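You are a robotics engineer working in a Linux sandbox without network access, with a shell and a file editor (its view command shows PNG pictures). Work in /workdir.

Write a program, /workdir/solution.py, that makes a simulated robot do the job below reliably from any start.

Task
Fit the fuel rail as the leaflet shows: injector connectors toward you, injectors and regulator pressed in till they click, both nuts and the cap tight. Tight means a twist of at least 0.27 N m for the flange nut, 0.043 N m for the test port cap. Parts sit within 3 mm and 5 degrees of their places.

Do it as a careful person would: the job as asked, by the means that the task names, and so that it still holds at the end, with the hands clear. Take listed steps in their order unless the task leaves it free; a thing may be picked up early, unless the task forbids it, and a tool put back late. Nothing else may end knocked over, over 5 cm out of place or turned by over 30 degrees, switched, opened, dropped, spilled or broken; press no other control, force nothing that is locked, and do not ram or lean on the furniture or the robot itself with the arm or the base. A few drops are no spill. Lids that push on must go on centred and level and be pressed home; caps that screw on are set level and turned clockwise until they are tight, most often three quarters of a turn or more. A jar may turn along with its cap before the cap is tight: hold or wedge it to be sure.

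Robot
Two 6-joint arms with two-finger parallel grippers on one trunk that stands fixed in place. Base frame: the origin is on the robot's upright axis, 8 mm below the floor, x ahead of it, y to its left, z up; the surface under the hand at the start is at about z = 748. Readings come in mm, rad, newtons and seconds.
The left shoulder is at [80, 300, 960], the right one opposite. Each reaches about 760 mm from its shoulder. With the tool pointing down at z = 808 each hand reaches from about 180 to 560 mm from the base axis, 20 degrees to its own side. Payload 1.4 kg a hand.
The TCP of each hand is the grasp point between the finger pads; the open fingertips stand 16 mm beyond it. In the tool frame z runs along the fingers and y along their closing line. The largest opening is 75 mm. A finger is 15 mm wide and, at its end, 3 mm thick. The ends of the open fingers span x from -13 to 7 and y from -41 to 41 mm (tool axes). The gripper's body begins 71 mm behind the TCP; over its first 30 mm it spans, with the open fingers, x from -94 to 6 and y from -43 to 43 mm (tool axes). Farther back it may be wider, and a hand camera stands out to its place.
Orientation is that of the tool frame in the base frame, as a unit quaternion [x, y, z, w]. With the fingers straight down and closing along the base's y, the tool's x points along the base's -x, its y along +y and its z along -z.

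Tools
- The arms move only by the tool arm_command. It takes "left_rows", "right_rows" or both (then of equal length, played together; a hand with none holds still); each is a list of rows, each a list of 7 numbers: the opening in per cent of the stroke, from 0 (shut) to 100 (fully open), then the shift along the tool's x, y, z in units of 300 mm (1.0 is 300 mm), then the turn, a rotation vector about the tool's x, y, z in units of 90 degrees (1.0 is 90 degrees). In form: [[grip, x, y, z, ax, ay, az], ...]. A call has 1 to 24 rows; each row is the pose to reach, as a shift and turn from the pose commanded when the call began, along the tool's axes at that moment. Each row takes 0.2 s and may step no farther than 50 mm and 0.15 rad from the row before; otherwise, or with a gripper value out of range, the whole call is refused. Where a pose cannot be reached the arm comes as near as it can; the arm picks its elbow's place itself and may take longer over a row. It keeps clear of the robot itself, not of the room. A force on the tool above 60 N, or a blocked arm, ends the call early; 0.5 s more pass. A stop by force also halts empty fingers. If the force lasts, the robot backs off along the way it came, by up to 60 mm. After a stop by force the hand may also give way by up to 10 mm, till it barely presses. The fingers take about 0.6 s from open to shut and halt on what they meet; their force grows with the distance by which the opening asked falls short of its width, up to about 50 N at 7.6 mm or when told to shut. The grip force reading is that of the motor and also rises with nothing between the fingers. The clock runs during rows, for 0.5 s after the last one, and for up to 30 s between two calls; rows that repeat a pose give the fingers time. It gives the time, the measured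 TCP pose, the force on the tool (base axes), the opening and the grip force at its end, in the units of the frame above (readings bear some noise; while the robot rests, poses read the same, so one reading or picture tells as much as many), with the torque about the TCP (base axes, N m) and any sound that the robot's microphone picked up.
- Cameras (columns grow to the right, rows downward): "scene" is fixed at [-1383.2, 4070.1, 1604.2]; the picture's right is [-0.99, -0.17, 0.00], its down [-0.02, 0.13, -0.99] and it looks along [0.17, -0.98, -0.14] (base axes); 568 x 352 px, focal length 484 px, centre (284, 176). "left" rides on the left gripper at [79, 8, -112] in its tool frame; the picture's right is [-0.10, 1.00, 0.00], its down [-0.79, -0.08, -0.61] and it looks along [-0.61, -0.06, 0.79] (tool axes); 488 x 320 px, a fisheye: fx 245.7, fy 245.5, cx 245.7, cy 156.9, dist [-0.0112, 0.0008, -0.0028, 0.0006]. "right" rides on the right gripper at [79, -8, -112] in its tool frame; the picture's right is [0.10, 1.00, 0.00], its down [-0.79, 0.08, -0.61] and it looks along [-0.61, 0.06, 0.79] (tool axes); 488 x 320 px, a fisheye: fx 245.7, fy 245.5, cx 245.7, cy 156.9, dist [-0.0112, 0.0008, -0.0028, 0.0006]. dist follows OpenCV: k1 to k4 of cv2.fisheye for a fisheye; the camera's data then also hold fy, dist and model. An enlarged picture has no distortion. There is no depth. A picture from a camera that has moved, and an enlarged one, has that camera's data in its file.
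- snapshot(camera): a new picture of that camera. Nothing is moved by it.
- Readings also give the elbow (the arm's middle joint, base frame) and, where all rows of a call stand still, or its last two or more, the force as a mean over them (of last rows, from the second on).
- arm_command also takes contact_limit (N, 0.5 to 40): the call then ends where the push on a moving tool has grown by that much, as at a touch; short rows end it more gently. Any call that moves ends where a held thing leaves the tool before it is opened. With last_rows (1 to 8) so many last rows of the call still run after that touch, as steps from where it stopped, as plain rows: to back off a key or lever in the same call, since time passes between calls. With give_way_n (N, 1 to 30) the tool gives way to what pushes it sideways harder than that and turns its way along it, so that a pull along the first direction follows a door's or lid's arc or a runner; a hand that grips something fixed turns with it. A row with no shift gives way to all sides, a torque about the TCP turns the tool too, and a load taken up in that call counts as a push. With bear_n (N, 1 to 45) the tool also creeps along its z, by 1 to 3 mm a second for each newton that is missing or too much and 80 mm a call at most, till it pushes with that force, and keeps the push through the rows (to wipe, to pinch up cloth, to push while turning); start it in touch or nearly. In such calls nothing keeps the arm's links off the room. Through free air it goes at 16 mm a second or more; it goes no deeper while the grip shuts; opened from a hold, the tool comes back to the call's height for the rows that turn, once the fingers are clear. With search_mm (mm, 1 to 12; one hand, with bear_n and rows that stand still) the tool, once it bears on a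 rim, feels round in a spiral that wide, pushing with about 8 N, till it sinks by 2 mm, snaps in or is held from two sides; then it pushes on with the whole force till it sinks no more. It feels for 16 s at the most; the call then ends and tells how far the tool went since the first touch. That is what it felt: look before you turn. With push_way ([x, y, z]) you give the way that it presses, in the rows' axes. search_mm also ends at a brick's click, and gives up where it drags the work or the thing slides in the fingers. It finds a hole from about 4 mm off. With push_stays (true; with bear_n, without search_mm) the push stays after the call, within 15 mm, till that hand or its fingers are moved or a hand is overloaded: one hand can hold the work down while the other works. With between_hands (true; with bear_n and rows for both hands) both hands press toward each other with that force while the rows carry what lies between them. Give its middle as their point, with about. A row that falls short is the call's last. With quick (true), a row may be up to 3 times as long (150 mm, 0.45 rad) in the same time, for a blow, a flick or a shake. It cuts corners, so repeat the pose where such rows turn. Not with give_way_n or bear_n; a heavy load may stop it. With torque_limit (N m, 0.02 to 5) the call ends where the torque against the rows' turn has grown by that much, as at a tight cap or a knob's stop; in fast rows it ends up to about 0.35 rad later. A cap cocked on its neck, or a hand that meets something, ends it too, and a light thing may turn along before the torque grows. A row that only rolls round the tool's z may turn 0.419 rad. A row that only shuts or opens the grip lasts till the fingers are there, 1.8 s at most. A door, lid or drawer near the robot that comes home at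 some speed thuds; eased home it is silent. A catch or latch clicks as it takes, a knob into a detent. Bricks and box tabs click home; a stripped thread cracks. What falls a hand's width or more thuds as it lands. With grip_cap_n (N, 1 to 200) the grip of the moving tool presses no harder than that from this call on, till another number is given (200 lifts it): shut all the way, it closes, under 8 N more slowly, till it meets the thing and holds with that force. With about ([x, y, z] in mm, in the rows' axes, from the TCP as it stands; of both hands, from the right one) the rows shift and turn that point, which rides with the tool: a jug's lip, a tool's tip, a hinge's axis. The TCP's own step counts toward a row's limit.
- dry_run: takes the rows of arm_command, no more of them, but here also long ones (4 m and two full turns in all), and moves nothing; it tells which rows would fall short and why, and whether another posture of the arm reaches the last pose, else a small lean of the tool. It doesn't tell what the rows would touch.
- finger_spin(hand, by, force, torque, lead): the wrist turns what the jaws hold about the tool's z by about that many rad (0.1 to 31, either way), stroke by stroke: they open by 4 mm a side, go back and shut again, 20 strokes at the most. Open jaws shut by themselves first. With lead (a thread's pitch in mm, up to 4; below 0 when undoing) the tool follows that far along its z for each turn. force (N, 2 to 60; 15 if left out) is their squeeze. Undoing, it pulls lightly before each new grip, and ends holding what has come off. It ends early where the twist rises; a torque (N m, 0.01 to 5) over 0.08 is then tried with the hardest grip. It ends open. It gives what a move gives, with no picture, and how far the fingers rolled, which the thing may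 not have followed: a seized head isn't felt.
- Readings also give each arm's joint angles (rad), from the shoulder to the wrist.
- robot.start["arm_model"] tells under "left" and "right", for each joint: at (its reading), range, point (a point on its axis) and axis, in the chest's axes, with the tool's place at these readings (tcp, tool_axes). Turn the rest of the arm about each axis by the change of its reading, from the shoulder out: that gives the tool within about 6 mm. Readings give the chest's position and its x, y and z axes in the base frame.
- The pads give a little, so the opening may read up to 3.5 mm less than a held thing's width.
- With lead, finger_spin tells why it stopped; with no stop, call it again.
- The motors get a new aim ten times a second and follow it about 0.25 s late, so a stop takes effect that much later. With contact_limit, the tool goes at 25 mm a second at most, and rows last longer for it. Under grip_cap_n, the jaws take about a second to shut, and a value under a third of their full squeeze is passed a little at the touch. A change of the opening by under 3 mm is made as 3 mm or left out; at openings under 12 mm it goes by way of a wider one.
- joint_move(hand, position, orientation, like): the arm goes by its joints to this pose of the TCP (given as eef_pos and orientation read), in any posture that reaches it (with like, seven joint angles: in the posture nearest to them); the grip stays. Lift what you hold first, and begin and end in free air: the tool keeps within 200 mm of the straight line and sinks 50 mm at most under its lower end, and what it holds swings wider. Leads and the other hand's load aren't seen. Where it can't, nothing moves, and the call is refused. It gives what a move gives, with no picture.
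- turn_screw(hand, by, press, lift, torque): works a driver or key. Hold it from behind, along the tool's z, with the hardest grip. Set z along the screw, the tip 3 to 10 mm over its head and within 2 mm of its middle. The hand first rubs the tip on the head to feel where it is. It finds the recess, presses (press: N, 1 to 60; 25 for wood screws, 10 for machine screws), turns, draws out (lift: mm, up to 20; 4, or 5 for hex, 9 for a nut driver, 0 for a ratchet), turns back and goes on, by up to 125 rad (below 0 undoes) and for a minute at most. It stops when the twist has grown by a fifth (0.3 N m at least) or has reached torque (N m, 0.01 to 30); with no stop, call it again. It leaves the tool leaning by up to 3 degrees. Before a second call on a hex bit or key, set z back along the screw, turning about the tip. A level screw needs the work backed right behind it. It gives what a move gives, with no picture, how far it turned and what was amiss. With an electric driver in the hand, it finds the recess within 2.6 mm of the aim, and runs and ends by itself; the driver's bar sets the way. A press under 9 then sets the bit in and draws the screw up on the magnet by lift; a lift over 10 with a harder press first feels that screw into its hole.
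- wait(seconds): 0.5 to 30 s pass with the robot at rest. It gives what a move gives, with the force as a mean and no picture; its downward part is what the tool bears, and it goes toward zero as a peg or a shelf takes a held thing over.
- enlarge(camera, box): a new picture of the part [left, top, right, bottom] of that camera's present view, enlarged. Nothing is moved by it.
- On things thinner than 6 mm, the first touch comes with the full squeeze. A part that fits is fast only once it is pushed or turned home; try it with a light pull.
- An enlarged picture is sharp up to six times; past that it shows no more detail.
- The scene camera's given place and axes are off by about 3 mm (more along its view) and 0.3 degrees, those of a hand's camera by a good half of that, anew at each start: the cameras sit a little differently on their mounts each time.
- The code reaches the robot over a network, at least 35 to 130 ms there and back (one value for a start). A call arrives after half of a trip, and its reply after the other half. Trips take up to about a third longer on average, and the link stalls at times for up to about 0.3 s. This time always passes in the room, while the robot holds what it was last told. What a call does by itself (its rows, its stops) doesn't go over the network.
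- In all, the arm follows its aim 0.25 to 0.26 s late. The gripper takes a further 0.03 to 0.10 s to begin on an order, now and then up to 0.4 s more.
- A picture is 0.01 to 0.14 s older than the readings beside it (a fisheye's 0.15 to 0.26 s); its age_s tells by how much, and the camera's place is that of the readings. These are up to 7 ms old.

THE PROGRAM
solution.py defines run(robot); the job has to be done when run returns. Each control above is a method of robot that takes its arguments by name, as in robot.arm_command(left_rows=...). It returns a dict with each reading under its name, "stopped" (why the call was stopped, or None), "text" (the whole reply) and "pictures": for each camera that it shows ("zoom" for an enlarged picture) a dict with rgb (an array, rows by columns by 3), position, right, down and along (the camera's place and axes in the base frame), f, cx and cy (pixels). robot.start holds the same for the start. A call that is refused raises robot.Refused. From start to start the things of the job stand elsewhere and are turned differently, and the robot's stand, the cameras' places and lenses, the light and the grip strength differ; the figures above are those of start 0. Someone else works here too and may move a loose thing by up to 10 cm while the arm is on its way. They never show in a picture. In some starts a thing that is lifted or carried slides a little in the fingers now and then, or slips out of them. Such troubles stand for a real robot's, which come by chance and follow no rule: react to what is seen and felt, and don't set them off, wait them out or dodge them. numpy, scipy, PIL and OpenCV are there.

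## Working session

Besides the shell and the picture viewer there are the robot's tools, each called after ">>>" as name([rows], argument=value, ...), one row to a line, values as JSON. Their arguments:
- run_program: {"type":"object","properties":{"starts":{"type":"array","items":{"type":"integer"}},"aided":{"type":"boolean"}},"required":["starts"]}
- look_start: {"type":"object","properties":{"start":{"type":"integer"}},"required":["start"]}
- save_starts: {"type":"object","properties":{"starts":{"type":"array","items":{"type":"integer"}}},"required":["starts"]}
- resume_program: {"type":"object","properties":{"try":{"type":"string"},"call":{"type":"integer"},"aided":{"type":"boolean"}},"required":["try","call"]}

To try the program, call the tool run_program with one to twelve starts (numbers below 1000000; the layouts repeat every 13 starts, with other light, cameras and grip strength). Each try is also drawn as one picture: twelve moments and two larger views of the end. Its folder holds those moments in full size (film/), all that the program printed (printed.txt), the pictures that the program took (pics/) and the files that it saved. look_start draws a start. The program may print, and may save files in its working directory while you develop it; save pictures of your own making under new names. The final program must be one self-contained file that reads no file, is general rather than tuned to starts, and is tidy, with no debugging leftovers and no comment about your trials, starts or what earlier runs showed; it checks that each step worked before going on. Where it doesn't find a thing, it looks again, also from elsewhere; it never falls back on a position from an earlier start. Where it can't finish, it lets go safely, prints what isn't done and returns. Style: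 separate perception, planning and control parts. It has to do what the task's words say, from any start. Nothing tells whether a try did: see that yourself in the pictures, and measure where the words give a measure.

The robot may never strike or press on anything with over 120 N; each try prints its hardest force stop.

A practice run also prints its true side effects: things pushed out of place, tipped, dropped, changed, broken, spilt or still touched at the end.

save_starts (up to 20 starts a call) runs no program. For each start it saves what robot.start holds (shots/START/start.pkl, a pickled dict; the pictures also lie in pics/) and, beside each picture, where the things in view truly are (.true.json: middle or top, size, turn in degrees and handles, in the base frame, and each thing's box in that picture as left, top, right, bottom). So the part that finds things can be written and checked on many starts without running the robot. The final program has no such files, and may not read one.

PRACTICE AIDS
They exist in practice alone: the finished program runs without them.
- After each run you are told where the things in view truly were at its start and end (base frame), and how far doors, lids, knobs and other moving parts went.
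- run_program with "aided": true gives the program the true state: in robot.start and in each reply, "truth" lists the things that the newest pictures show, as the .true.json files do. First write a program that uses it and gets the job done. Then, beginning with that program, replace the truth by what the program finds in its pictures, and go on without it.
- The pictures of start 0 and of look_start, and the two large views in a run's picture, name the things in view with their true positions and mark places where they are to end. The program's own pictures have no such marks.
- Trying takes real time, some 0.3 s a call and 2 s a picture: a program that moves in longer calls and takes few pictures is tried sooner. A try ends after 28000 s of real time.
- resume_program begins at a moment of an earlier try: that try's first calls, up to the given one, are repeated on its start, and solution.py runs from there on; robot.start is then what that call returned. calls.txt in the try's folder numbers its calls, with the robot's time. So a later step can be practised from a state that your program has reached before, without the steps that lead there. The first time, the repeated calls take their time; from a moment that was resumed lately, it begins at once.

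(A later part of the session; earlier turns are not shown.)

```bash
cd /workdir && cat src/c_things.py src/g_planning.py
```

```text
# The things at size factor 1.  Each stands on its origin with z up; x points away from the robot
# and y to its left when the thing is fitted.

ORIGIN = np.zeros(3)
PITCH = 91.0
BOSS_Y = PITCH * np.array([1.5, 0.5, -0.5, -1.5])
BOSS_TOP, SEAL_FLOOR = 71.1, 66.1
STUD_X, STUD_Y, POST_TOP, STUD_TOP = 45.2, (PITCH, -PITCH), 110.9, 154.5
PLATE = ((-65.6, -202.2, 0), (130.7, 202.2, 6))
SEAL_HEIGHT, SPACER_HEIGHT, NUT_HEIGHT, CAP_HEIGHT = 10.9, 27.2, 9.0, 17.0
NOZZLE, INJECTOR_HEIGHT, SPIGOT = 19.3, 78.9, 11.9
BAR_SIDE, BAR_LOW, BAR_TOP, TAB_LOW, TAB_TOP = 10.75, 14.9, 34.2, 16.0, 19.2
PORT_Y, PORT_FOOT, PORT_TOP = 160.6, 39.7, 48.7
SOCKET_Y, SOCKET_TOP = -160.9, 47.0
BLOCK_PITCH, BLOCK_HALF = 64.2, (133.7, 69.5)
SEAL_BLOCK_TOP, PARTS_BLOCK_TOP, STAND_TOP = 28.6, 21.3, 36.5
SEAL_SPOTS = [(BLOCK_PITCH * k, 37.3, SEAL_BLOCK_TOP) for k in (-1.5, -0.5, 0.5, 1.5)]
INJECTOR_HOLES = [(BLOCK_PITCH * k, -26.8, SEAL_BLOCK_TOP) for k in (-1.5, -0.5, 0.5, 1.5)]
SPACER_SPOTS = [(BLOCK_PITCH * k, 34.5, PARTS_BLOCK_TOP) for k in (-1.5, -0.5)]
NUT_SPOTS = [(BLOCK_PITCH * k, -34.5, PARTS_BLOCK_TOP) for k in (-1.5, -0.5)]
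CAP_SPOT, REGULATOR_HOLE = (37.0, -35.0, PARTS_BLOCK_TOP), (36.1, 30.6, PARTS_BLOCK_TOP)


def rectangle(low, high, z):
    return np.array([(low[0], low[1], z), (high[0], low[1], z), (high[0], high[1], z), (low[0], high[1], z)])


def manifold_shape():
    shape = Shape()
    shape.block(*PLATE)
    for z in (0, 6):
        shape.loop(rectangle(*PLATE, z))
    for near, far in ((-38.7, -25.9), (93.1, 106.2)):
        shape.hull([(x, side * y, z) for x in (near, far) for side in (-1, 1)
                    for y, z in ((175.8, 6), (175.8, 49.7), (171.8, 57.7))])
        shape.box((near, -175.8, 0), (far, 175.8, 57.7))
        for x in (near, far):
            for z in (6, 57.7):
                shape.line((x, -166, z), (x, 166, z))
            for y in (-175.8, 175.8):
                shape.line((x, y, 16), (x, y, 47.7))
    for y in BOSS_Y:
        shape.lathe((0, y, 0), Z, [(17.5, 30, ''), (17.5, 46, '|'), (17.5, 67.5, 'o|'), (17.5, BOSS_TOP, 'o'),
                                   (13.6, BOSS_TOP, 'o'), (13, 69.1, 'o'), (13, SEAL_FLOOR, 'o'),
                                   (7, SEAL_FLOOR, 'o'), (7, 52, '')])
        shape.lathe((0, y, 30.1), X, [(21.9, -25.9, 'o|'), (21.9, 93.1, 'o')])
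        shape.circle(np.array([-38.7, y, 30.1]), X, 18.3)
        shape.rod((0, y, 0), Z, 17.5, 30, BOSS_TOP)
        shape.rod((0, y, 30.1), X, 21.9, -26, 93)
    for y in STUD_Y:
        shape.lathe((STUD_X, y, 0), Z, [(14, 6, ''), (12.3, 53, '|'), (10.2, POST_TOP, 'o'), (4.1, POST_TOP, 'o|'),
                                        (4.1, STUD_TOP - 1, ''), (3.5, STUD_TOP, 'o'), (0, STUD_TOP, '')])
        shape.block((STUD_X - 4, y - 30, 6), (STUD_X + 4, y + 30, 44))
        shape.rod((STUD_X, y, 0), Z, 13, 6, 60)
        shape.rod((STUD_X, y, 0), Z, 11, 60, POST_TOP)
        shape.rod((STUD_X, y, 0), Z, 4.1, POST_TOP, STUD_TOP)
    for y in (-PITCH, 0, PITCH):
        shape.circle(np.array([-38.7, y, 47.6]), X, 4.1)
    for x in (-52.9, 120.7):
        for y in (-191.6, 191.6):
            shape.lathe((x, y, 0), Z, [(8.5, 6, ''), (8.5, 6.8, 'o'), (5.5, 6.8, ''), (5.5, 11, ''), (0, 11, '')])
            shape.rod((x, y, 0), Z, 6.5, 6, 11)
    return shape


def ring_shape(radius, height, bore, bevel):
    shape = Shape()
    shape.lathe(ORIGIN, Z, [(bore, 1.3, 'o'), (bore + 1.3, 0, 'o'), (radius - bevel, 0, ''), (radius, bevel, 'o|'),
                            (radius, height - bevel, 'o'), (radius - bevel, height, 'o'),
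                            (bore + 1.3, height, 'o'), (bore, height - 1.3, 'o'), (bore, 1.3, '')])
    shape.rod(ORIGIN, Z, radius, 0, height)
    return shape


def cap_shape():
    shape = Shape()
    shape.lathe(ORIGIN, Z, [(0, 0, ''), (7.2, 0, 'o|'), (7.2, 10.7, 'o|'), (7.2, 15.9, 'o'), (3.5, 16.7, ''),
                            (0, CAP_HEIGHT, '')])
    shape.rod(ORIGIN, Z, 7.2, 0, CAP_HEIGHT)
    return shape


def nut_shape():
    """Its flats face along y and at every 60 degrees from there."""
    shape = Shape()
    shape.lathe(ORIGIN, Z, [(4.6, 0, ''), (9.3, 0, 'o'), (9.3, 1.6, 'o'), (7, 2.5, ''), (4.6, 2.5, '')])
    shape.circle(NUT_HEIGHT * Z, Z, 4.6)
    corners = np.array([(8.1 * np.cos(k), 8.1 * np.sin(k), 0) for k in np.arange(6) * np.pi / 3])
    shape.hull(np.vstack([corners + 1.6 * Z, corners + NUT_HEIGHT * Z]))
    shape.loop(corners + NUT_HEIGHT * Z)
    for corner in corners:
        shape.line(corner + 2.5 * Z, corner + NUT_HEIGHT * Z)
    shape.rod(ORIGIN, Z, 9.3, 0, 1.6)
    shape.rod(ORIGIN, Z, 7, 1.6, NUT_HEIGHT)
    return shape


def regulator_shape():
    shape = Shape()
    shape.lathe(ORIGIN, Z, [(0, 0, ''), (4.5, 0, 'o|'), (6.4, 3.2, '|'), (6.4, SPIGOT, 'o'), (10.6, SPIGOT, '|'),
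                            (17.2, 16.2, 'o|'), (17.2, 25.8, 'o'), (19.8, 25.8, 'o|'), (19.8, 29.1, 'o'),
                            (17.1, 29.1, 'o|'), (17.1, 39.8, '|'), (13.9, 44.2, 'o'), (2.3, 44.2, '|'),
                            (2.3, 53.1, ''), (3.1, 53.1, '|'), (2.1, 57.2, 'o'), (0, 57.2, '')])
    for radius, low, high in ((6.4, 0, SPIGOT), (13, SPIGOT, 44.2), (17.2, 16, 40.5), (19.8, 25.8, 29.1),
                              (3, 44.2, 57.2)):
        shape.rod(ORIGIN, Z, radius, low, high)
    return shape


def injector_shape():
    """Its connector points along -x."""
    shape = Shape()
    shape.lathe(ORIGIN, Z, [(0, 0, ''), (4.2, 0, 'o|'), (6.4, 4.4, '|'), (6.4, NOZZLE, 'o'), (9.5, NOZZLE, 'o'),
                            (11.2, 20.9, 'o|'), (11.2, 36.4, 'o|'), (11.2, 54.8, '|'), (8.5, 58.9, 'o'),
                            (5.9, 58.9, 'o|'), (5.9, 69.5, 'o|'), (7.8, 71.6, '|'), (5.9, 75.4, 'o|'),
                            (4.9, INJECTOR_HEIGHT, 'o'), (0, INJECTOR_HEIGHT, '')])
    shape.block((-28.5, -8.5, 40.9), (-5, 8.5, 54.7))
    end = np.array([(-28.5, y, z) for y, z in ((-8.5, 40.9), (8.5, 40.9), (8.5, 54.7), (-8.5, 54.7))])
    shape.loop(end)
    for corner in end:
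        shape.line(corner, corner + 19 * X)
    for radius, low, high in ((6.4, 0, NOZZLE), (11.2, 20, 56), (5.9, 56, INJECTOR_HEIGHT), (7.8, 70.5, 73.5)):
        shape.rod(ORIGIN, Z, radius, low, high)
    return shape


def ring_points(radius, heights, count):
    return np.array([(radius * np.cos(k), radius * np.sin(k), z) for z in heights
                     for k in np.arange(count) * 2 * np.pi / count])


INJECTOR_GREEN = np.vstack([ring_points(8.5, (39, 46, 53), 6),
                            [(x, y, z) for x in (-16, -25) for y in (-6, 6) for z in (43, 52)]])
INJECTOR_DARK, INJECTOR_RED = ring_points(8.5, (24, 31), 5), ring_points(6.5, (72.5,), 6)
INJECTOR_CORE = np.array([(0, 0, 42), (0, 0, 52), (-12, 0, 48), (-22, 0, 48)], float)


def rail_shape():
    shape = Shape()

    def section(y, inset=0.0):
        side, low, top, bevel = BAR_SIDE - inset, BAR_LOW + inset, BAR_TOP - inset, 3.2 - inset
        return np.array([(sign * x, y, z) for sign in (-1, 1) for x, z in
                         ((side - bevel, low), (side, low + bevel), (side, top - bevel), (side - bevel, top))])

    shape.hull(np.vstack([section(-177), section(177), section(-180.3, 3), section(180.3, 3)]))
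    shape.box((-BAR_SIDE, -180.3, BAR_LOW), (BAR_SIDE, 180.3, BAR_TOP))
    for a, b in zip(section(-176), section(176)):
        shape.line(a, b)
    for y in (-180.3, 180.3):
        shape.loop(np.array([(-7.6, y, 18), (-7.6, y, 31), (7.6, y, 31), (7.6, y, 18)]))
    for y in BOSS_Y:
        shape.lathe((0, y, 0), Z, [(0, 0, ''), (11.8, 0, 'o|'), (11.8, 15.5, 'o'), (7, 15.5, '')])
        shape.rod((0, y, 0), Z, 11.8, 0, 15.5)
    shape.lathe((0, SOCKET_Y, 0), Z, [(10.5, BAR_TOP, 'o|'), (10.5, SOCKET_TOP, 'o'), (8.3, SOCKET_TOP, 'o'),
                                      (7.3, SOCKET_TOP - 1, 'o'), (7.3, BAR_TOP, '')])
    shape.rod((0, SOCKET_Y, 0), Z, 10.5, BAR_TOP, SOCKET_TOP)
    shape.lathe((0, PORT_Y, 0), Z, [(6.7, BAR_TOP, '|'), (6.7, PORT_FOOT, ''), (4.05, PORT_FOOT, 'o|'),
                                    (4.05, PORT_TOP, 'o'), (0, PORT_TOP + 0.5, '')])
    shape.rod((0, PORT_Y, 0), Z, 7, BAR_TOP, PORT_FOOT)
    shape.rod((0, PORT_Y, 0), Z, 4.05, PORT_FOOT, PORT_TOP)
    shape.lathe((0, 180.3, 24.5), Y, [(8, 0, ''), (8, 5, ''), (4.3, 5, '|'), (4.3, 17.5, ''), (5.3, 17.5, '|'),
                                      (3.6, 23.5, 'o'), (0, 23.5, '')])
    shape.rod((0, 180.3, 24.5), Y, 6, 0, 23.5)
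    for y in STUD_Y:
        tip = [(STUD_X + 12.7 * np.cos(k), y + 12.7 * np.sin(k), TAB_TOP) for k in np.linspace(-80, 80, 9) * DEG]
        outline = np.array([(BAR_SIDE, y - 17.2, TAB_TOP), *tip, (BAR_SIDE, y + 17.2, TAB_TOP)])
        for a, b in zip(outline, outline[1:]):
            shape.line(a, b)
        shape.hull(np.vstack([outline, outline - (TAB_TOP - TAB_LOW) * Z]))
        shape.circle(np.array([STUD_X, y, TAB_TOP]), Z, 5.4)
        shape.box((BAR_SIDE, y - 14.5, TAB_LOW), (STUD_X + 11, y + 14.5, TAB_TOP))
    return shape


def block_shape(half, top, holes, bore=6.7):
    shape = Shape()
    low, high = (-half[0], -half[1], 0), (*half, top)
    shape.block(low, high)
    for z in (0, top):
        shape.loop(rectangle(low, high, z))
    for corner in rectangle(low, high, 0):
        shape.line(corner, corner + top * Z)
    for hole in holes:
        shape.circle(np.array(hole), Z, bore)
    return shape


def driver_shape():
    """The nut driver in its stand."""
    shape = block_shape((53.5, 34), STAND_TOP, [(0, 0, STAND_TOP)], bore=10)
    shape.lathe(ORIGIN, Z, [(4, STAND_TOP, '|'), (4, 72, ''), (11, 72, '|'), (14.5, 77, '|'), (14.5, 143, '|'),
                            (11, 148, 'o'), (0, 148, '')])
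    shape.rod(ORIGIN, Z, 19, STAND_TOP, 152)
    return shape


def leaflet_shape():
    """The leaflet on its tent-shaped stand, with the origin in the middle of its front foot."""
    shape = Shape()
    lean, slope, half = 20 * DEG, 305.0, 227.0
    ridge = slope * np.array([np.sin(lean), 0, np.cos(lean)])
    shape.hull([corner + side * half * Y for corner in (ORIGIN, ridge, 2 * ridge[0] * X) for side in (-1, 1)])
    shape.loop(np.array([half * Y, half * Y + ridge, ridge - half * Y, -half * Y]))
    shape.box((0, -half, 0), (90, half, slope), pose(axes=rot(1, lean)))
    return shape


def unknown_shape():
    """The space round the manifold in which things may stand that haven't been seen yet."""
    shape = Shape()
    shape.box((-420, -900, 0), (500, 900, 160))
    shape.box((200, -330, 0), (500, 330, 320))
    return shape


SHAPES = {
    'manifold': manifold_shape(),
    'seal': ring_shape(11.9, SEAL_HEIGHT, 7.05, 1.1),
    'injector': injector_shape(),
    'spacer': ring_shape(9.5, SPACER_HEIGHT, 4.75, 0.5),
    'rail': rail_shape(),
    'nut': nut_shape(),
    'cap': cap_shape(),
    'regulator': regulator_shape(),
    'seal block': block_shape(BLOCK_HALF, SEAL_BLOCK_TOP, INJECTOR_HOLES),
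    'parts block': block_shape(BLOCK_HALF, PARTS_BLOCK_TOP, [REGULATOR_HOLE]),
    'driver': driver_shape(),
    'leaflet': leaflet_shape(),
    'unknown': unknown_shape(),
}


def make(kind, frame, scale):
    return Thing(kind, SHAPES[kind], frame, scale)


# The hand, in the tool frame.  Finger rows: z, x of the back edge, thickness.

FINGER = np.array([(16, -4, 2.8), (-11, -32, 7.7), (-36, -58, 18.3), (-46, -76, 22.5), (-51, -92, 24.7),
                   (-64, -92, 24.7)])
FINGER_FRONT, FULL_OPENING = 6.0, 75.0


@lru_cache(maxsize=128)
def hand_shape(opening):
    """What the hand hides from its own camera, with a millimetre to spare."""
    shape = Shape()
    for side in (-1, 1):
        for rows in (FINGER[:2], FINGER[1:]):
            shape.hull([(x, side * (opening / 2 + y), z + (z > 0)) for z, back, thickness in rows
                        for x in (back - 1, FINGER_FRONT + 1) for y in (-1, thickness + 1)])
    shape.hull([(x, y, z) for x in (-95, 8) for y in (-66, 66) for z in (-57, -250)])
    return shape


def finger_edges(opening):
    """The edges that the fingers show to their own camera."""
    shape = Shape()
    for side in (-1, 1):
        for ends in (((6, 2.77, 16), (5.8, 7.71, -11.05)), ((5.8, 7.71, -11.05), (5.5, 24.68, -51.11)),
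                     ((-3.5, -0.49, 16), (-35, 1.32, -14)), ((5, 0.1, 16), (-2.5, 0.1, 16))):
            shape.line(*[(x, side * (opening / 2 + y), z) for x, y, z in ends])
    return shape


def finger_balls():
    """Rows of centre and radius for the finger on the +y side of a shut hand."""
    rows = []
    for z in (14.5, 11.5, 8, 4, -1, -7, -14, -22, -31, -42, -55):
        back, thickness = (np.interp(-z, -FINGER[:, 0], FINGER[:, k]) for k in (1, 2))
        radius = thickness / 2
        first, last = FINGER_FRONT - radius, back + radius
        for x in np.linspace(first, last, int(np.ceil((first - last) / max(5, 1.7 * radius))) + 1):
            rows.append((x, radius, z, radius * (1 if z > -10 else 1.15)))
    return np.array(rows)


FINGER_BALLS = finger_balls()
BODY_BALLS = np.array([(x, y, -82, 25) for x in (-74, -44, -14) for y in (-23, 23)]
                      + [(-44, 0, z, 38) for z in (-118, -148, -178)]
                      + [(-80, 0, -105, 24), (8, 0, -127, 15), (32, 0, -127, 15), (56, 0, -127, 15),
                         (86, 0, -121, 24)])


def hand_balls(opening):
    """The bulk of the hand for one opening or an array of them."""
    half = np.asarray(opening, float)[..., None, None] / 2 * [0, 1, 0, 0]
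    finger = FINGER_BALLS + half
    return np.concatenate([finger, finger * [1, -1, 1, 1], BODY_BALLS + 0 * half], axis=-2)
# =============================================================================
# Planning
# =============================================================================

JOINT_REACH = np.array([450.0, 450.0, 350.0, 240.0, 170.0, 90.0])    # mm of travel that a rad stands for
JOINT_MARGIN = 0.06


class World:
    """What is known to be on the table."""

    def __init__(self):
        self.things, self.manifold = [], None

    @property
    def table(self):
        return self.manifold.place[2]

    @property
    def scale(self):
        return self.manifold.scale

    def of_kind(self, *kinds):
        return [thing for thing in self.things if thing.kind in kinds]

    def without(self, *left_out):
        return [self.manifold] + [thing for thing in self.things if not any(thing is other for other in left_out)]

    def solids(self, *left_out):
        return [thing for thing in self.without(*left_out) if thing.kind != 'unknown']

    def ground(self, points):
        """The points dropped onto the table, the manifold or a block."""
        eye = np.array([500.0, 0.0, 1e5])
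        rays = unit(np.column_stack([points[:, :2], np.full(len(points), self.table)]) - eye)
        hits = [thing.first_hit(eye, rays) for thing in [self.manifold] + self.of_kind('seal block', 'parts block')]
        return np.column_stack([points[:, :2], np.maximum(eye[2] + np.min(hits, axis=0) * rays[:, 2], self.table)])

    def rested(self, thing):
        """The thing raised or lowered a little, so that it rests on what is under it."""
        points = thing.point(thing.shape.edges[thing.shape.edges[:, 8] == 0, :3])
        heights = points[:, 2] - self.ground(points)[:, 2]
        lowest = heights[heights > -9].min(initial=10)
        return thing.at(shifted(thing.frame, -lowest * (lowest < 10) * Z))

    def clearance(self, balls, things, horizon=25.0):
        """The least gap between each set of balls (..., n, 4) and the table or the things."""
        flat = balls.reshape(-1, 4)
        gaps = flat[:, 2] - self.table
        reach = horizon + flat[:, 3].max(initial=0)
        for thing in things:
            offset = flat[:, :3] - thing.middle
            rows = np.flatnonzero(np.einsum('ij,ij->i', offset, offset) < (length(thing.size) / 2 + reach) ** 2)
            if len(rows):
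                gaps[rows] = np.minimum(gaps[rows], thing.distance(flat[rows, :3], reach))
        return np.minimum((gaps - flat[:, 3]).reshape(balls.shape[:-1]).min(axis=-1), horizon)


def arm_balls(model, q, tool_balls):
    """The bulk of the forearm and wrist, and of balls that ride with the tool."""
    joints = model.kinematics.chain(q + model.offsets)[1] + model.shift
    elbow, knuckle, centre = (joints[..., k, None, :] for k in (2, 3, 4))
    links = np.concatenate([elbow + np.linspace(0.4, 1, 4)[:, None] * (knuckle - elbow), centre], axis=-2)
    links = np.concatenate([links, np.full(links.shape[:-1] + (1,), 48.0)], axis=-1)
    return np.concatenate([links, placed(model.tool(q), tool_balls)], axis=-2)


def travel_length(a, b):
    return length((b - a) * JOINT_REACH)


class Router:
    """Finds free ways for one arm with the balls that ride with its tool."""

    def __init__(self, world, model, things, tool_balls):
        self.world, self.model, self.things, self.tool_balls = world, model, things, tool_balls

    def gaps(self, q):
        gaps = self.world.clearance(arm_balls(self.model, q, self.tool_balls), self.things)
        return np.where(place_of(self.model.tool(q))[..., 0] > 190, gaps, -1.0)

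    @staticmethod
    def _free(a, b, ends):
        """The wanted gap shrinks toward the ends of the way to the gaps that these have."""
        q = np.linspace(a, b, int(travel_length(a, b) / 9) + 2)
        spans = np.array([travel_length(end, q) for end, _, _ in ends])
        wanted = np.minimum(np.min([gap - 1 + 0.12 * span for (_, gap, _), span in zip(ends, spans)], axis=0), 16)
        for stride in (5, 1):
            for (_, _, router), span in zip(ends, spans):
                rows = np.flatnonzero(span <= 3 * spans.min(axis=0))[::stride]
                if len(rows) and (router.gaps(q[rows]) < wanted[rows]).any():
                    return False
        return True

    def route(self, start, goal, arriving):
        """Joint readings to pass from start to goal; None if no way is found.

        arriving is the router for the opening that the fingers take halfway.
        """
        ends = [(q, float(router.gaps(q)), router) for q, router in ((start, self), (goal, arriving))]
        if self._free(start, goal, ends):
            return [goal]
        exits = [self._exits(q, ends) for q in (start, goal)]
        ways = [[a, b] for a in exits[0] for b in exits[1]]
        ways += [[a, self._raised((a + b) / 2, lift), b] for a, b in ways[:12] for lift in (60, 130)]
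        ways += [[a, self._hub((a + b) / 2), b] for a in exits[0] for b in exits[1]]
        ways = [way for way in ways if all(q is not None for q in way)]
        ways.sort(key=lambda way: sum(map(travel_length, [start] + way, way + [goal])))
        for way in ways[:250]:
            if all(self._free(a, b, ends) for a, b in zip(way, way[1:])):
                return way + [goal]
        return None

    def _exits(self, q, ends):
        """The posture itself, and postures in freer air to which it has a straight way."""
        tool = self.model.tool(q)
        inward = unit((self.model.kinematics.base - place_of(tool)) * [1, 1, 0])
        ways = [Z, -axis_of(tool), unit(Z + inward), unit(Z - axis_of(tool)), inward]
        options, margin = self.model.solve(shifted(tool, np.array([d * way for d in (35, 80, 150) for way in ways])))
        return [q] + [option for option in options[margin > 0.03] if self._free(q, option, ends)]

    def _raised(self, q, lift):
        raised, margin = self.model.solve(shifted(self.model.tool(q), lift * Z))
        return raised if margin > 0.03 else None

    @staticmethod
    def _hub(q):
        """A drawn-in, high posture facing the same way."""
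        return np.array([q[0], 0.1, -0.15, 1.05, q[4] / 2, q[5]])


def camera_poses(target, distances, aims):
    """Camera poses all round a target that put it at the given angles above the picture's middle."""
    grid = np.meshgrid(np.arange(0, 360, 22.5) * DEG, np.array([25, 38, 50, 62, 74, 86]) * DEG, distances,
                       np.arange(0, 360, 22.5) * DEG, aims, indexing='ij')
    azimuth, elevation, distance, roll, aim = (values.ravel() for values in grid)
    axes = rot(2, azimuth) @ rot(1, np.pi / 2 + elevation) @ rot(2, roll)
    return pose(target - distance[:, None] * axes[..., 2], axes @ rot(0, -aim))


def plan_view(router, start, points, distances, earlier=(), steepness=0.0):
    """Joint readings from which the camera sees most of the points, unlike the earlier camera poses.

    Returns them with their merit, or None.
    """
    model, target = router.model, points.mean(axis=0)
    cameras = camera_poses(target, distances, (0.2, 0.36))
    q, margin = model.solve(cameras @ inverse(model.mount))
    rows = np.flatnonzero((margin > 2 * JOINT_MARGIN) & (np.abs(q[:, 0]) < 1.3))
    if not len(rows):
        return None
    cameras, q = cameras[rows], q[rows]
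    eyes, members = np.unique(np.round(place_of(cameras)), axis=0, return_inverse=True)
    seen = np.ones((len(eyes), len(points)), bool)
    for eye, row in zip(eyes, seen):
        for thing in router.things:
            if length(np.cross(thing.middle - eye, unit(target - eye))) < length(thing.size) / 2 + 60:
                row &= thing.first_hit(eye, unit(points - eye)) > length(points - eye) - 1
    local = (points - place_of(cameras)[:, None]) @ axes_of(cameras)
    sideways, upward = np.arctan2(local[..., 0], local[..., 2]), -np.arctan2(local[..., 1], local[..., 2])
    framed = (np.abs(sideways) < 0.85) & (upward < 0.6) & ((upward > 0.05) | (np.abs(sideways) < 0.2) & (upward > -0.2))
    shown = (seen[members.ravel()] & framed).mean(axis=1)
    sight = unit(target - place_of(cameras))
    merit = 2 * shown - travel_length(start, q) / 2500 - length(target - place_of(cameras)) / 900
    merit = merit - steepness * sight[:, 2]
    if len(earlier):
        earlier = np.array(earlier)
        parallax = angle_between(sight[:, None], target - place_of(earlier)).min(axis=1)
        twist = angle_between(axis_of(cameras, 0)[:, None], axis_of(earlier, 0)).min(axis=1)
        merit = merit + 1.5 * np.minimum(parallax, 0.7) + 0.3 * np.minimum(twist, 0.7)
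    order = np.argsort(-merit)
    order = order[shown[order] > 0.25]
    for chunk in np.array_split(order, len(order) // 60 + 1):
        free = chunk[router.gaps(q[chunk]) > 18] if len(chunk) else chunk
        if len(free):
            return q[free[0]], merit[free[0]]
    return None
```

```bash
cd /workdir && cat src/h_grasping.py dev/kf.py dev/wrap.py dev/xc.py dev/x4.py dev/build.py
```

```text
# Points of the pad, in the tool frame, that may be laid on a part's axis.
FRONT_CORNER, PAD_TIP, BACK_CORNER = (3.3, 0, 12.5), (1, 0, 12.5), (-2.8, 0, 12.3)
PAD_MIDDLE, PAD_DEEP = (0, 0, 10), (-2, 0, 5)
BACK_OFF = 40.0
SIDE_GAPS = (9.0, 6.0, 3.5)
ROUND = ('seal', 'spacer', 'nut', 'cap', 'regulator')
LIFTS = {'seal': 25, 'injector': 35, 'spacer': 52, 'rail': 30, 'nut': 22, 'cap': 25, 'regulator': 28}


def pinches(kind):
    """Rows of place, axes (y along the closing line), width, pad points, greatest tilt and cost."""
    level, edge = np.eye(3), (FRONT_CORNER, PAD_TIP, BACK_CORNER)
    return {
        'seal': [(8.6 * Z, level, 23.8, None, 50, 0)],
        'nut': [(7.2 * Z, level, 14.0, None, 50, 0)],
        'cap': [(12 * Z, level, 14.4, None, 90, 0)],
        'spacer': [(18 * Z, level, 19.0, None, 90, 0)],
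        'regulator': [(35.8 * Z, level, 34.2, None, 100, 0), (27.5 * Z, level, 39.6, (PAD_MIDDLE, PAD_DEEP), 150, 0.3),
                      (5.5 * Z, level, 12.8, edge, 180, 0.8)],
        'injector': [(z * Z, level, 22.4, (FRONT_CORNER, PAD_MIDDLE, BACK_CORNER), 165, cost)
                     for z, cost in ((25, 0.15), (31, 0.05), (40, 0), (51, 0.1))]
        + [(72 * Z, level, 15.6, (PAD_TIP,), 90, 1.2), (11 * Z, level, 12.8, edge, 180, 0.6),
           ((-21, 0, 47.8), rot(0, np.pi / 2), 13.8, edge, 180, 0.5), ((-21, 0, 47.8), level, 17.0, edge, 180, 0.3)],
        'rail': [((0, y, 24.5), rot(2, np.pi / 2), 21.5, (PAD_DEEP,), 70, abs(y) / 60) for y in (-15, 0, 15)],
    }[kind]


def tilted_grip(place, axes, pad, tilt, turns):
    """Tool poses that lay a pad point on a place, tilted about the closing line and turned about z."""
    pad = (1 + 3.3 * np.clip(np.sin(tilt), -1, 0.7), 0, 12.5) if pad is None else pad
    return pose(place, axes @ rot(2, turns) @ rot(1, np.pi - tilt)) @ pose(-np.array(pad))


class Grips:
    """The ways to hold a part: poses of the tool in its frame, [way, turn about a round part's axis]."""

    def __init__(self, tools, widths, costs):
        self.tools, self.widths, self.costs = np.array(tools), np.array(widths), np.array(costs)

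    @staticmethod
    def turns(kind):
        return np.arange(0, 360, 60 if kind == 'nut' else 15) * DEG

    @staticmethod
    @lru_cache(maxsize=None)
    def of(kind, scale):
        part, rows = make(kind, np.eye(4), scale), []
        for place, axes, width, pads, most, cost in pinches(kind):
            turns = Grips.turns(kind) if length(place[:2]) == 0 and kind != 'rail' else np.array([0, np.pi])
            fingers = hand_balls(width * scale + np.array([3, 12, 21])).reshape(-1, 4)
            for tilt in np.arange(-most, most + 1, 15 if most > 100 else 10 if most > 50 else 5) * DEG:
                for pad in pads or [None]:
                    tools = tilted_grip(scale * np.array(place), axes, pad, tilt, turns)
                    balls = placed(tools, fingers)
                    gaps = (part.distance(balls[..., :3].reshape(-1, 3)).reshape(len(tools), -1) - fingers[:, 3]).min(axis=1)
                    fault = cost + 0.15 * (pad in (FRONT_CORNER, BACK_CORNER))
                    ways = [tools][:int(gaps.min() > 1.3)] if kind in ROUND else tools[gaps > 1.3, None]
                    rows += [(way, width * scale, fault) for way in ways]
        return Grips(*zip(*rows))

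    def with_held(self, kind, tool, width):
        """These ways and, as the last one, that in which the part is being held."""
        way = pose(axes=rot(2, Grips.turns(kind)[:self.tools.shape[1]])) @ tool
        return Grips([*self.tools, way], [*self.widths, width], [*self.costs, 0])


def padded_hand(opening):
    """The bulk of the hand, with more to spare the farther from the fingertips."""
    balls = hand_balls(opening)
    balls[..., 3] += 0.045 * (16 - balls[..., 2])
    return balls


def reach_cost(margin):
    return np.where(margin < JOINT_MARGIN, np.inf, 4 * np.maximum(0.2 - margin, 0))


def opened(tools, gap):
    """The poses for fingers that stand off by gap: drawn back so that the lower one keeps its height."""
    back = gap * np.minimum(np.abs(tools[..., 2, 1]) / np.maximum(-tools[..., 2, 2], 0.1), 1.2)
    return tools @ pose(-np.multiply.outer(back, Z))


def rate_stances(world, model, tools, widths, things, lift):
    """The cost of each tool pose, with its way in along the fingers and its way up, and its best opening."""
    def room_at(stops, rows, opening):
        room = np.full(len(rows), 6.0)
        for stop in stops:
            free = room > 0
            balls = arm_balls(model, model.solve(stop[rows[free]])[0], padded_hand(opening[free]))
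            room[free] = np.minimum(room[free], world.clearance(balls, things, 6))
        return room

    backed, lifted = tools @ pose(-BACK_OFF * Z), shifted(tools, lift * Z)
    base = reach_cost(model.solve(np.stack([tools, backed, lifted]))[1].min(axis=0))
    rows = np.flatnonzero(np.isfinite(base) & (place_of(backed)[:, 0] > 200))
    shut = room_at([tools, shifted(tools, lift / 2 * Z), lifted], rows, widths[rows])
    rows, shut = rows[shut > 0.3], shut[shut > 0.3]
    costs, openings = np.full(len(tools), np.inf), np.zeros(len(tools))
    for gap, squeeze in zip(SIDE_GAPS, (0, 0.15, 0.5)):
        stops = [opened(tools, gap), tools @ pose(-BACK_OFF / 2 * Z), backed]
        room = np.minimum(shut, room_at(stops, rows, widths[rows] + 2 * gap))
        cost = base[rows] + squeeze + np.where(room > 0.3, 0.3 * np.maximum(3 - room, 0), np.inf)
        better = cost < costs[rows]
        costs[rows[better]], openings[rows[better]] = cost[better], widths[rows[better]] + 2 * gap
        again = room < np.minimum(shut, 3)
        rows, shut = rows[again], shut[again]
    return costs, openings


def lying_injector(side):
    """The pose of an injector that lies on one side with its middle over the origin."""
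    return pose((-40, 0, 11.2), rot(1, np.pi / 2) @ rot(2, side * 95.5 * DEG))


def flat_spots(world, part, radius):
    """Free, level places between and on the things; all that lies between them is table."""
    others = world.without(part)
    feet = np.vstack([thing.point(rectangle(*(0.8 * thing.shape.size * side for side in (-0.5, 0.5)), 0)
                                  + thing.shape.middle)[:, :2] for thing in others])
    sides = ConvexHull(feet).equations
    spots = level_grid((260, -600), (620, 600), 12, 0)
    spots = world.ground(spots[(spots[:, :2] @ sides[:, :2].T + sides[:, 2]).max(axis=1) < 0])
    rims = world.ground((spots[:, None] + ring_points(radius, [0], 8)).reshape(-1, 3)).reshape(len(spots), 8, 3)
    spots = spots[(np.abs(rims[..., 2] - spots[:, 2:]).max(axis=1) < 1.5) & (world.manifold.distance(spots) > 3)]
    room = np.min([thing.distance(spots + 30 * Z, 100) for thing in others if 'block' not in thing.kind], axis=0)
    for block in world.of_kind('seal block', 'parts block'):
        bumps = [thing.place for thing in load_of(block)]
        holes = block.point(INJECTOR_HOLES if block.kind == 'seal block' else [REGULATOR_HOLE])
        room = np.minimum(room, length(spots[:, None] - np.vstack([bumps, holes] if radius < 30 else bumps)).min(axis=1) + 8)
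    spots, room = spots[room > radius + 18], room[room > radius + 18]
    return spots[summits(spots, np.minimum(room, radius + 50) / 150 + 3 - length(spots[:, :2] - (360, 0)) / 300, 85, 12)]


def stations(world, part):
    """Poses at which a part may be put down to be taken up anew, each with its cost."""
    scale, yaws, found = world.scale, pose(axes=rot(2, np.arange(12) * np.pi / 6)), []

    def empty(place):
        return all(length((thing.place - place)[:2]) > 25 for thing in world.of_kind(part.kind) if thing is not part)

    if part.kind == 'injector':
        for spot in flat_spots(world, part, 34):
            for rest in map(lying_injector, (-1, 1)):
                found += [(pose(spot) @ yaw @ pose(scale * place_of(rest), axes_of(rest)), 0.1) for yaw in yaws]
        holes = [block.point(hole) for block in world.of_kind('seal block') for hole in INJECTOR_HOLES]
        found += [(pose(hole - NOZZLE * scale * Z) @ yaw, 0.3) for hole in filter(empty, holes) for yaw in yaws]
    elif part.kind == 'regulator':
        found = [(pose(block.point(REGULATOR_HOLE - SPIGOT * Z)), 0.3) for block in world.of_kind('parts block')]
        found += [(pose(spot) @ yaw @ pose(scale * np.array([-27.5, 0, 19.8]), rot(1, np.pi / 2)), 1.0)
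                  for spot in flat_spots(world, part, 34) for yaw in yaws]
    elif part.kind == 'rail':
        found = [(part.frame @ yaws[6], 0.5)]
    else:
        found = [(pose(spot) @ yaw, 0.1) for spot in flat_spots(world, part, 15) for yaw in yaws[:1 + (part.kind == 'nut')]]
    return found


class Hop:
    """One arm takes a part up in one grip and sets it down at a goal."""

    def __init__(self, side, width, take, put, goal, final):
        self.side, self.width, self.goal, self.final = side, width, goal, final
        (self.take_grip, self.take_opening), (self.put_grip, self.put_opening) = take, put


class Relay:
    """Finds the cheapest chain of hops that brings a part to one of its seats.

    Costs are first guessed from reach alone, and worked out only for the places of the best chain.
    """

    def __init__(self, world, models, part, seats, held=None):
        """held: the side, the tool's pose in the part's frame and the width, if the part is in a hand."""
        self.world, self.models, self.part, self.held = world, models, part, held
        self.grips = Grips.of(part.kind, round(part.scale, 3))
        if held:
            self.grips = self.grips.with_held(part.kind, *held[1:])
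        self.frames, self.fees, self.seats, self.rated = [], [], len(seats), {}
        self.costs = {side: np.zeros((0, len(self.grips.costs))) for side in models}
        self._add([(frame, 0.0) for frame in (part.frame, *seats)])
        for side in models if held else ():
            self.costs[side][0], self.rated[side, 0] = np.inf, np.zeros((2, len(self.grips.costs)), int)
            self.costs[side][0, -1] = 0 if side == held[0] else np.inf

    def _guess(self, side, frame):
        tools = frame @ self.grips.tools
        costs = np.full(tools.shape[:2], np.inf)
        fair = (axis_of(tools)[..., 2] < 0.1) & (length(place_of(tools) - self.models[side].kinematics.base) < 790)
        fair[fair] = (placed(tools[fair], BODY_BALLS) @ [0, 0, 1, -1]).min(axis=-1) > self.world.table + 5
        tilt = angle_between(axis_of(tools[fair]), -Z)
        costs[fair] = (reach_cost(self.models[side].solve(tools[fair])[1]) + 0.3 * tilt ** 2
                       + 0.6 * np.abs(axis_of(tools[fair], 1)[:, 2]))
        return costs

    def _add(self, places):
        self.frames += [frame for frame, _ in places]
        self.fees += [fee for _, fee in places]
        for side, costs in self.costs.items():
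            self.costs[side] = np.vstack([costs] + [self._guess(side, frame).min(axis=1) for frame, _ in places])

    def _rate(self, side, place):
        frame, model = self.frames[place], self.models[side]
        costs = self._guess(side, frame)
        openings = np.zeros(costs.shape)
        ways, turns = np.nonzero(np.isfinite(costs))
        tools = frame @ self.grips.tools[ways, turns]
        lift = LIFTS[self.part.kind] if 0 < place <= self.seats else 25
        exact, openings[ways, turns] = rate_stances(self.world, model, tools, self.grips.widths[ways],
                                                    self.world.without(self.part), lift)
        costs[ways, turns] += exact - reach_cost(model.solve(tools)[1])
        best = costs.argmin(axis=1)
        self.costs[side][place] = costs.min(axis=1)
        self.rated[side, place] = best, openings[np.arange(len(best)), best]

    def _chain(self):
        """The cheapest chain by the present costs, as rows of side, way, place and next place."""
        fees = np.array(self.fees)
        to_go = np.full(len(fees), np.inf)
        to_go[1:1 + self.seats] = 0
        steps = {}
        for _ in range(5):
            for side, costs in self.costs.items():
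                onward = costs + (to_go + fees)[:, None]
                onward[0] = np.inf
                goals = onward.argmin(axis=0)
                total = 1 + costs + onward.min(axis=0) + self.grips.costs
                ways, least = total.argmin(axis=1), total.min(axis=1)
                for place in np.flatnonzero(least < to_go):
                    to_go[place], steps[place] = least[place], (side, ways[place], place, goals[ways[place]])
        chain = [steps[0]] if 0 in steps else []
        while chain and chain[-1][3] in steps:
            chain.append(steps[chain[-1][3]])
        return to_go[0], chain

    def _search(self):
        while True:
            cost, chain = self._chain()
            unrated = [(side, place) for side, _, *places in chain for place in places if (side, place) not in self.rated]
            if not unrated:
                return cost, chain
            self._rate(*min(unrated, key=lambda pair: pair[1]))

    def _stance(self, side, way, place):
        turns, openings = self.rated[side, place]
        return self.grips.tools[way, turns[way]], openings[way]

    def plan(self, good_enough=2.6):
        """The cost and the hops; none if there is no chain."""
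        cost, chain = self._search()
        if cost > good_enough:
            self._add(stations(self.world, self.part))
            cost, chain = self._search()
        return cost, [Hop(side, self.grips.widths[way], self._stance(side, way, place), self._stance(side, way, goal),
                          self.frames[goal], goal <= self.seats) for side, way, place, goal in chain]
exec(open('/workdir/dev/vt.py').read())
def series(Rs,side):
    S=Run('025_start22').state(); arm=S.arms[side]; kin=arm.kinematics; arm.column=None; arm._read(Rs[0].log[0]['reply']); cmd=kin.forward(arm.q); out=[]
    for R in Rs:
      for e in R.log:
        if e['name']=='arm_command' and side+'_rows' in e['kw']:
            r=np.array(e['kw'][side+'_rows']); st=pose(r[:,1:4]*300,rotation(r[:,4:]*np.pi/2)); path=kin.solve(np.concatenate([[cmd],cmd@st]))[0]; cmd=cmd@st[-1]
            q0=arm.q; arm.column=None; arm._read(e['reply'])
            if e['reply']['stopped'] or 'reach' in e['reply']['text'] or 'meet' in e['reply']['text'] or (R.dir.find('027')>0 and e['call']>214): return out
            way=np.zeros(6)
            for d in np.diff(path,axis=0): way=np.clip(way+d/(.8*DEG),-1,1)
            rest=len(r)>1 and np.abs(r[-1,1:]-r[-2,1:]).max()<1e-4
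            out.append((st[-1],np.where(np.abs(way)>.95,np.sign(way),0)*rest,arm.q))
    return out
if not os.path.exists('/tmp/ser.pkl'):
    D=[series([Run(f'025_start{n}')]+([Run('027')] if n==22 else []),s) for n in range(13,25) for s in('left','right')]; pickle.dump(D,open('/tmp/ser.pkl','wb'))
D=pickle.load(open('/tmp/ser.pkl','rb'))
def filt(d,side,p,show=False):
    kin=Kinematics(side); cmd=kin.forward(d[0][2])@inverse(d[0][0]); w=np.array([.05,.24,.2,.5,.5,.5])*DEG
    P=np.diag(np.r_[[3]*3,[.7*DEG]*3,np.array([.05,.1,.1,.15,.15,.15])*DEG]**2); res=[]
    for st,way,q in d:
        new=cmd@st; dv=difference(new,cmd); dist=length(dv[:3])+200*length(dv[3:]); F=np.eye(12); F[:6,:6]=lever(dv[:3]); P=F@P@F.T; cmd=new
        P[:6,:6]+=spread(np.hypot(.1,p[0]*dist),np.hypot(.03,p[1]*dist))
        m=way!=0
        if not m.any(): continue
        Ji=np.linalg.inv(kin.jacobian(q)); r=(q+way*w-kin.solve(cmd)[0]); H=np.hstack([Ji,-np.diag(way)])[m]
        Rm=(Ji@spread(p[2],p[3])@Ji.T+np.eye(6)*(p[4]*DEG)**2)[m][:,m]; Sg=H@P@H.T+Rm; K=P@H.T@np.linalg.inv(Sg); x=K@r[m]; P=P-K@H@P
        cmd=nudged(cmd,x[:6]); w=w+x[6:]
        res.append(np.r_[kin.jacobian(q)@r*U6 if m.all() else [np.nan]*6, (r[m]@np.linalg.solve(Sg,r[m])+np.linalg.slogdet(Sg/DEG**2)[1])/m.sum()])
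    res=np.array(res)[6:]
    if show: print(side[0],len(res),'w',w/DEG,'rms',np.sqrt(np.nanmean(res[:,:6]**2,0)))
    return res[:,6].mean()
from scipy.optimize import minimize
f=lambda lp:np.mean([filt(d,('left','right')[i%2],np.exp(lp)) for i,d in enumerate(D) if len(d)>20])
r=minimize(f,np.log([.002,.0002,.6,.12,.05]),method='Nelder-Mead',options=dict(maxfev=90)); print(['%.4g'%v for v in np.exp(r.x)],r.fun)
for i,d in enumerate(D):
    if len(d)>20: filt(d,('left','right')[i%2],np.exp(r.x),True)


# ---- development wrapper ----
import pickle, io, time, traceback, base64, zlib
np.set_printoptions(precision=2, suppress=True, linewidth=170)
U6 = np.array([1, 1, 1, 57.3, 57.3, 57.3])
_print = print
LOG, NOTES, CALLS = [], [], [0]
def dbg(*a):
    with open('dbg.txt', 'a') as f: _print(f'[{CALLS[0]}]', *a, file=f)
def print(*a):
    dbg(*a); _print(*a)
def _slim(r):
    o = {k: v for k, v in r.items() if k not in ('pictures',)}
    if r.get('pictures'): o['pictures'] = {k: {a: b for a, b in v.items() if a != 'rgb'} for k, v in r['pictures'].items()}
    return o
def truly(robot, name, near):
    T = [t for t in robot.truth or [] if name in t['name'] and 'block' not in t['name'] and 'driver' not in t['name'] and (name != 'injector' or 'seal' not in t['name']) and (name != 'rail' or 'spacer' not in t['name'])]
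    if not T: return None
    t = min(T, key=lambda t: length(np.subtract(t['centre'], near)))
    return '%s true-believed %s yaw %s tilt %s z %s' % (name, np.subtract(t['centre'], near), t['yaw'], t['tilt'], t['foot_top_z'])
class Recorder:
    def __init__(s, robot):
        s.robot, s.start, s.Refused, s.truth = robot, robot.start, robot.Refused, robot.start.get('truth')
        LOG.append(dict(call=CALLS[0], name='start', reply=_slim(robot.start)))
    def __getattr__(s, name):
        def call(**kw):
            t = time.time()
            r = getattr(s.robot, name)(**kw)
            CALLS[0] += 1
            if r.get('truth'): s.truth = r['truth']
            for v in r.get('pictures', {}).values(): v['call'] = CALLS[0]
            LOG.append(dict(call=CALLS[0], name=name, kw=kw, reply=_slim(r), wall=time.time() - t))
            x = [l for l in r['text'].split('\n') if l and not re.match(r'(t:|left_|right_|chest|left joints|right joints)', l)]
            if name not in ('snapshot', 'enlarge') and (x or r.get('stopped')): dbg('TEXT', r.get('stopped'), x)
            return r
        return call
class _P(pickle.Pickler):
    def persistent_id(s, o):
        if isinstance(o, Recorder) or type(o).__name__ == 'Recorder': return 'robot'
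        if isinstance(o, type) and globals().get(o.__name__) is o: return 'c:' + o.__name__
        if isinstance(o, Shape):
            for k, v in SHAPES.items():
                if v is o: return 's:' + k
        if isinstance(o, np.ndarray) and o.dtype == np.uint8 and o.size > 20000: return 'z:%d,%d' % o.shape[:2]
class _U(pickle.Unpickler):
    robot = None
    def persistent_load(s, k):
        if k == 'robot': return s.robot
        if k[0] == 'z': return np.zeros((*map(int, k[2:].split(',')), 3), np.uint8)
        return globals()[k[2:]] if k[0] == 'c' else SHAPES[k[2:]]
def dumps(o):
    b = io.BytesIO(); _P(b).dump(o); return b.getvalue()
def loads(b, robot=None):
    u = _U(io.BytesIO(b)); u.robot = robot; return u.load()
def note(tag, **kw):
    NOTES.append(dumps(dict(tag=tag, call=CALLS[0], **kw)))
def checkpoint(job, label=''):
    open(f'state_{CALLS[0]}.pkl', 'wb').write(dumps(job)); dbg('CHECKPOINT', CALLS[0], label, 'cpu %.0f' % time.process_time())
_pic_init = Picture.__init__
def _pic(s, data, camera, hand):
    _pic_init(s, data, camera, hand); s.call = data.get('call')
Picture.__init__ = _pic
Picture.__getstate__ = lambda s: {k: ({} if k in ('_smooth', '_fields') else v) for k, v in s.__dict__.items() if k != 'unhidden'}
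STATES = []
_run = run
def run(robot):
    t = time.time()
    def misfit(st):
        job = loads(zlib.decompress(base64.b64decode(st[1]))); d = 0
        for k, a in job.arms.items():
            if k + '_eef_pos' in robot.start: q = a.q.copy(); a._read(robot.start); d += np.abs(a.q - q).sum()
            if k in robot.start.get('pictures', {}): d += abs(robot.start['pictures'][k]['cx'] - a.lens['cx']) * ('dist' in robot.start['pictures'][k])
        return d
    STATE = min(STATES, key=misfit) if STATES else None
    if STATE: CALLS[0] = STATE[0]
    rec = Recorder(robot)
    try:
        if 'experiment' in globals(): experiment(rec, loads(zlib.decompress(base64.b64decode(STATE[1])), rec) if STATE else None)
        elif STATE: loads(zlib.decompress(base64.b64decode(STATE[1])), rec).run()
        else: _run(rec)
    except Exception:
        dbg(traceback.format_exc()[-2500:]); _print('CRASH', traceback.format_exc().splitlines()[-1][:150])
    dbg('wall %.0f cpu %.0f calls wall %.0f' % (time.time() - t, time.process_time(), sum(e.get('wall', 0) for e in LOG)))
    pickle.dump((LOG, NOTES), open('log.pkl', 'wb'))

def setup(S):
    S.__class__ = Handler; W = S.world; M = W.manifold
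    return W, M, {k: a.model for k, a in S.arms.items()}, lambda *p: pose(M.point(p), axes_of(M.frame))
def desc(part,hops):
    o=[]; f=part.frame
    for h in hops:
        a,b=f@h.take_grip,h.goal@h.put_grip; f=h.goal
        ti=lambda T:'%d/%d'%(angle_between(axis_of(T),-Z)/DEG,np.arcsin(abs(T[2,1]))/DEG)
        o.append(f"{h.side[0].upper()}"+(f"w{h.width/part.scale:.0f}@%d,%d"%tuple(carry(h.take_grip,PAD_TIP)[[0,2]]/part.scale) if part.kind in('injector','regulator') else '')+f"({ti(a)}>{ti(b)})"+('' if h.final else ('up' if h.goal[2,2]>.9 else 'ly')+'%d,%d'%tuple(h.goal[:2,3])))
    return ' '.join(o)

def experiment(robot, S):
    W, M, models, at = setup(S)
    far = lambda f: -min(length((place_of(f) - m.kinematics.base)[:2]) for m in models.values())
    for seat, part in zip(sorted([at(0, y, SEAL_FLOOR + 1.5) for y in BOSS_Y], key=far), sorted(W.of_kind('seal'), key=lambda p: p.place[0])):
        cost, hops = Relay(W, models, part, [seat]).plan(); h = hops[0]; arm = S.arms[h.side]
        dbg('SEAL', cost, desc(part, hops))
        S.take(arm, part, h.take_grip, h.width, h.take_opening)
        h = Relay(W, models, part, [seat], (arm.side, inverse(arm.load.frame), arm.load.width)).plan()[1][0]
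        S.go_to(arm, shifted(seat @ h.put_grip, 25 * Z))
        S.hover(arm, seat, M, place_of(seat), (10, 6))
        dbg(truly(robot, 'seal', arm.held.middle))
        arm.glide(S.aim(arm, seat), pace=3)
        dbg('  down', arm.shortfall(), arm.force)
        S.let_go(arm, h.put_opening)
        p = arm.look(S.outline(part), 10)
        dbg(truly(robot, 'seal', part.at(shifted(seat, -1.5 * Z)).middle))
        part.frame = shifted(seat, -1.5 * Z)
        S.register(arm, M, p, part.place, spread(1, .3)); S.register(arm, part, p, part.place, spread(1, 3))
    arm.grip(arm.asked); checkpoint(S, 'seals')
"""build.py [final] [exp=dev/x.py] [state=RUN:CALL,RUN:CALL...]"""
import sys,glob,re,base64,zlib,pickle
a=dict((x.split('=')+[1])[:2] for x in sys.argv[1:])
parts=[open(f).read().strip('\n') for f in sorted(glob.glob('/workdir/src/[a-z]_*.py'))]
s='\n\n\n'.join(parts)+'\n'
if 'final' in a:
    s=''.join(l for l in s.splitlines(True) if not l.rstrip().endswith('#dev'))
else:
    if '\ndef run(' not in s: s+='def run(robot): pass\n'
    s+=open('/workdir/dev/wrap.py').read()
    if 'exp' in a: s+=''.join(open(f).read() for f in a['exp'].split(','))
    for st in a.get('state','').split(',') if 'state' in a else []:
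        r,c=st.split(':'); f=glob.glob(f'/workdir/runs/{r}*/state_{c}.pkl')[0]; b=open(f,'rb').read()
        s+=f'\nSTATES.append(({c},{base64.b64encode(zlib.compress(b))!r}))\n'
compile(s,'solution.py','exec'); open('/workdir/solution.py','w').write(s); print(len(s.splitlines()),'lines')
```

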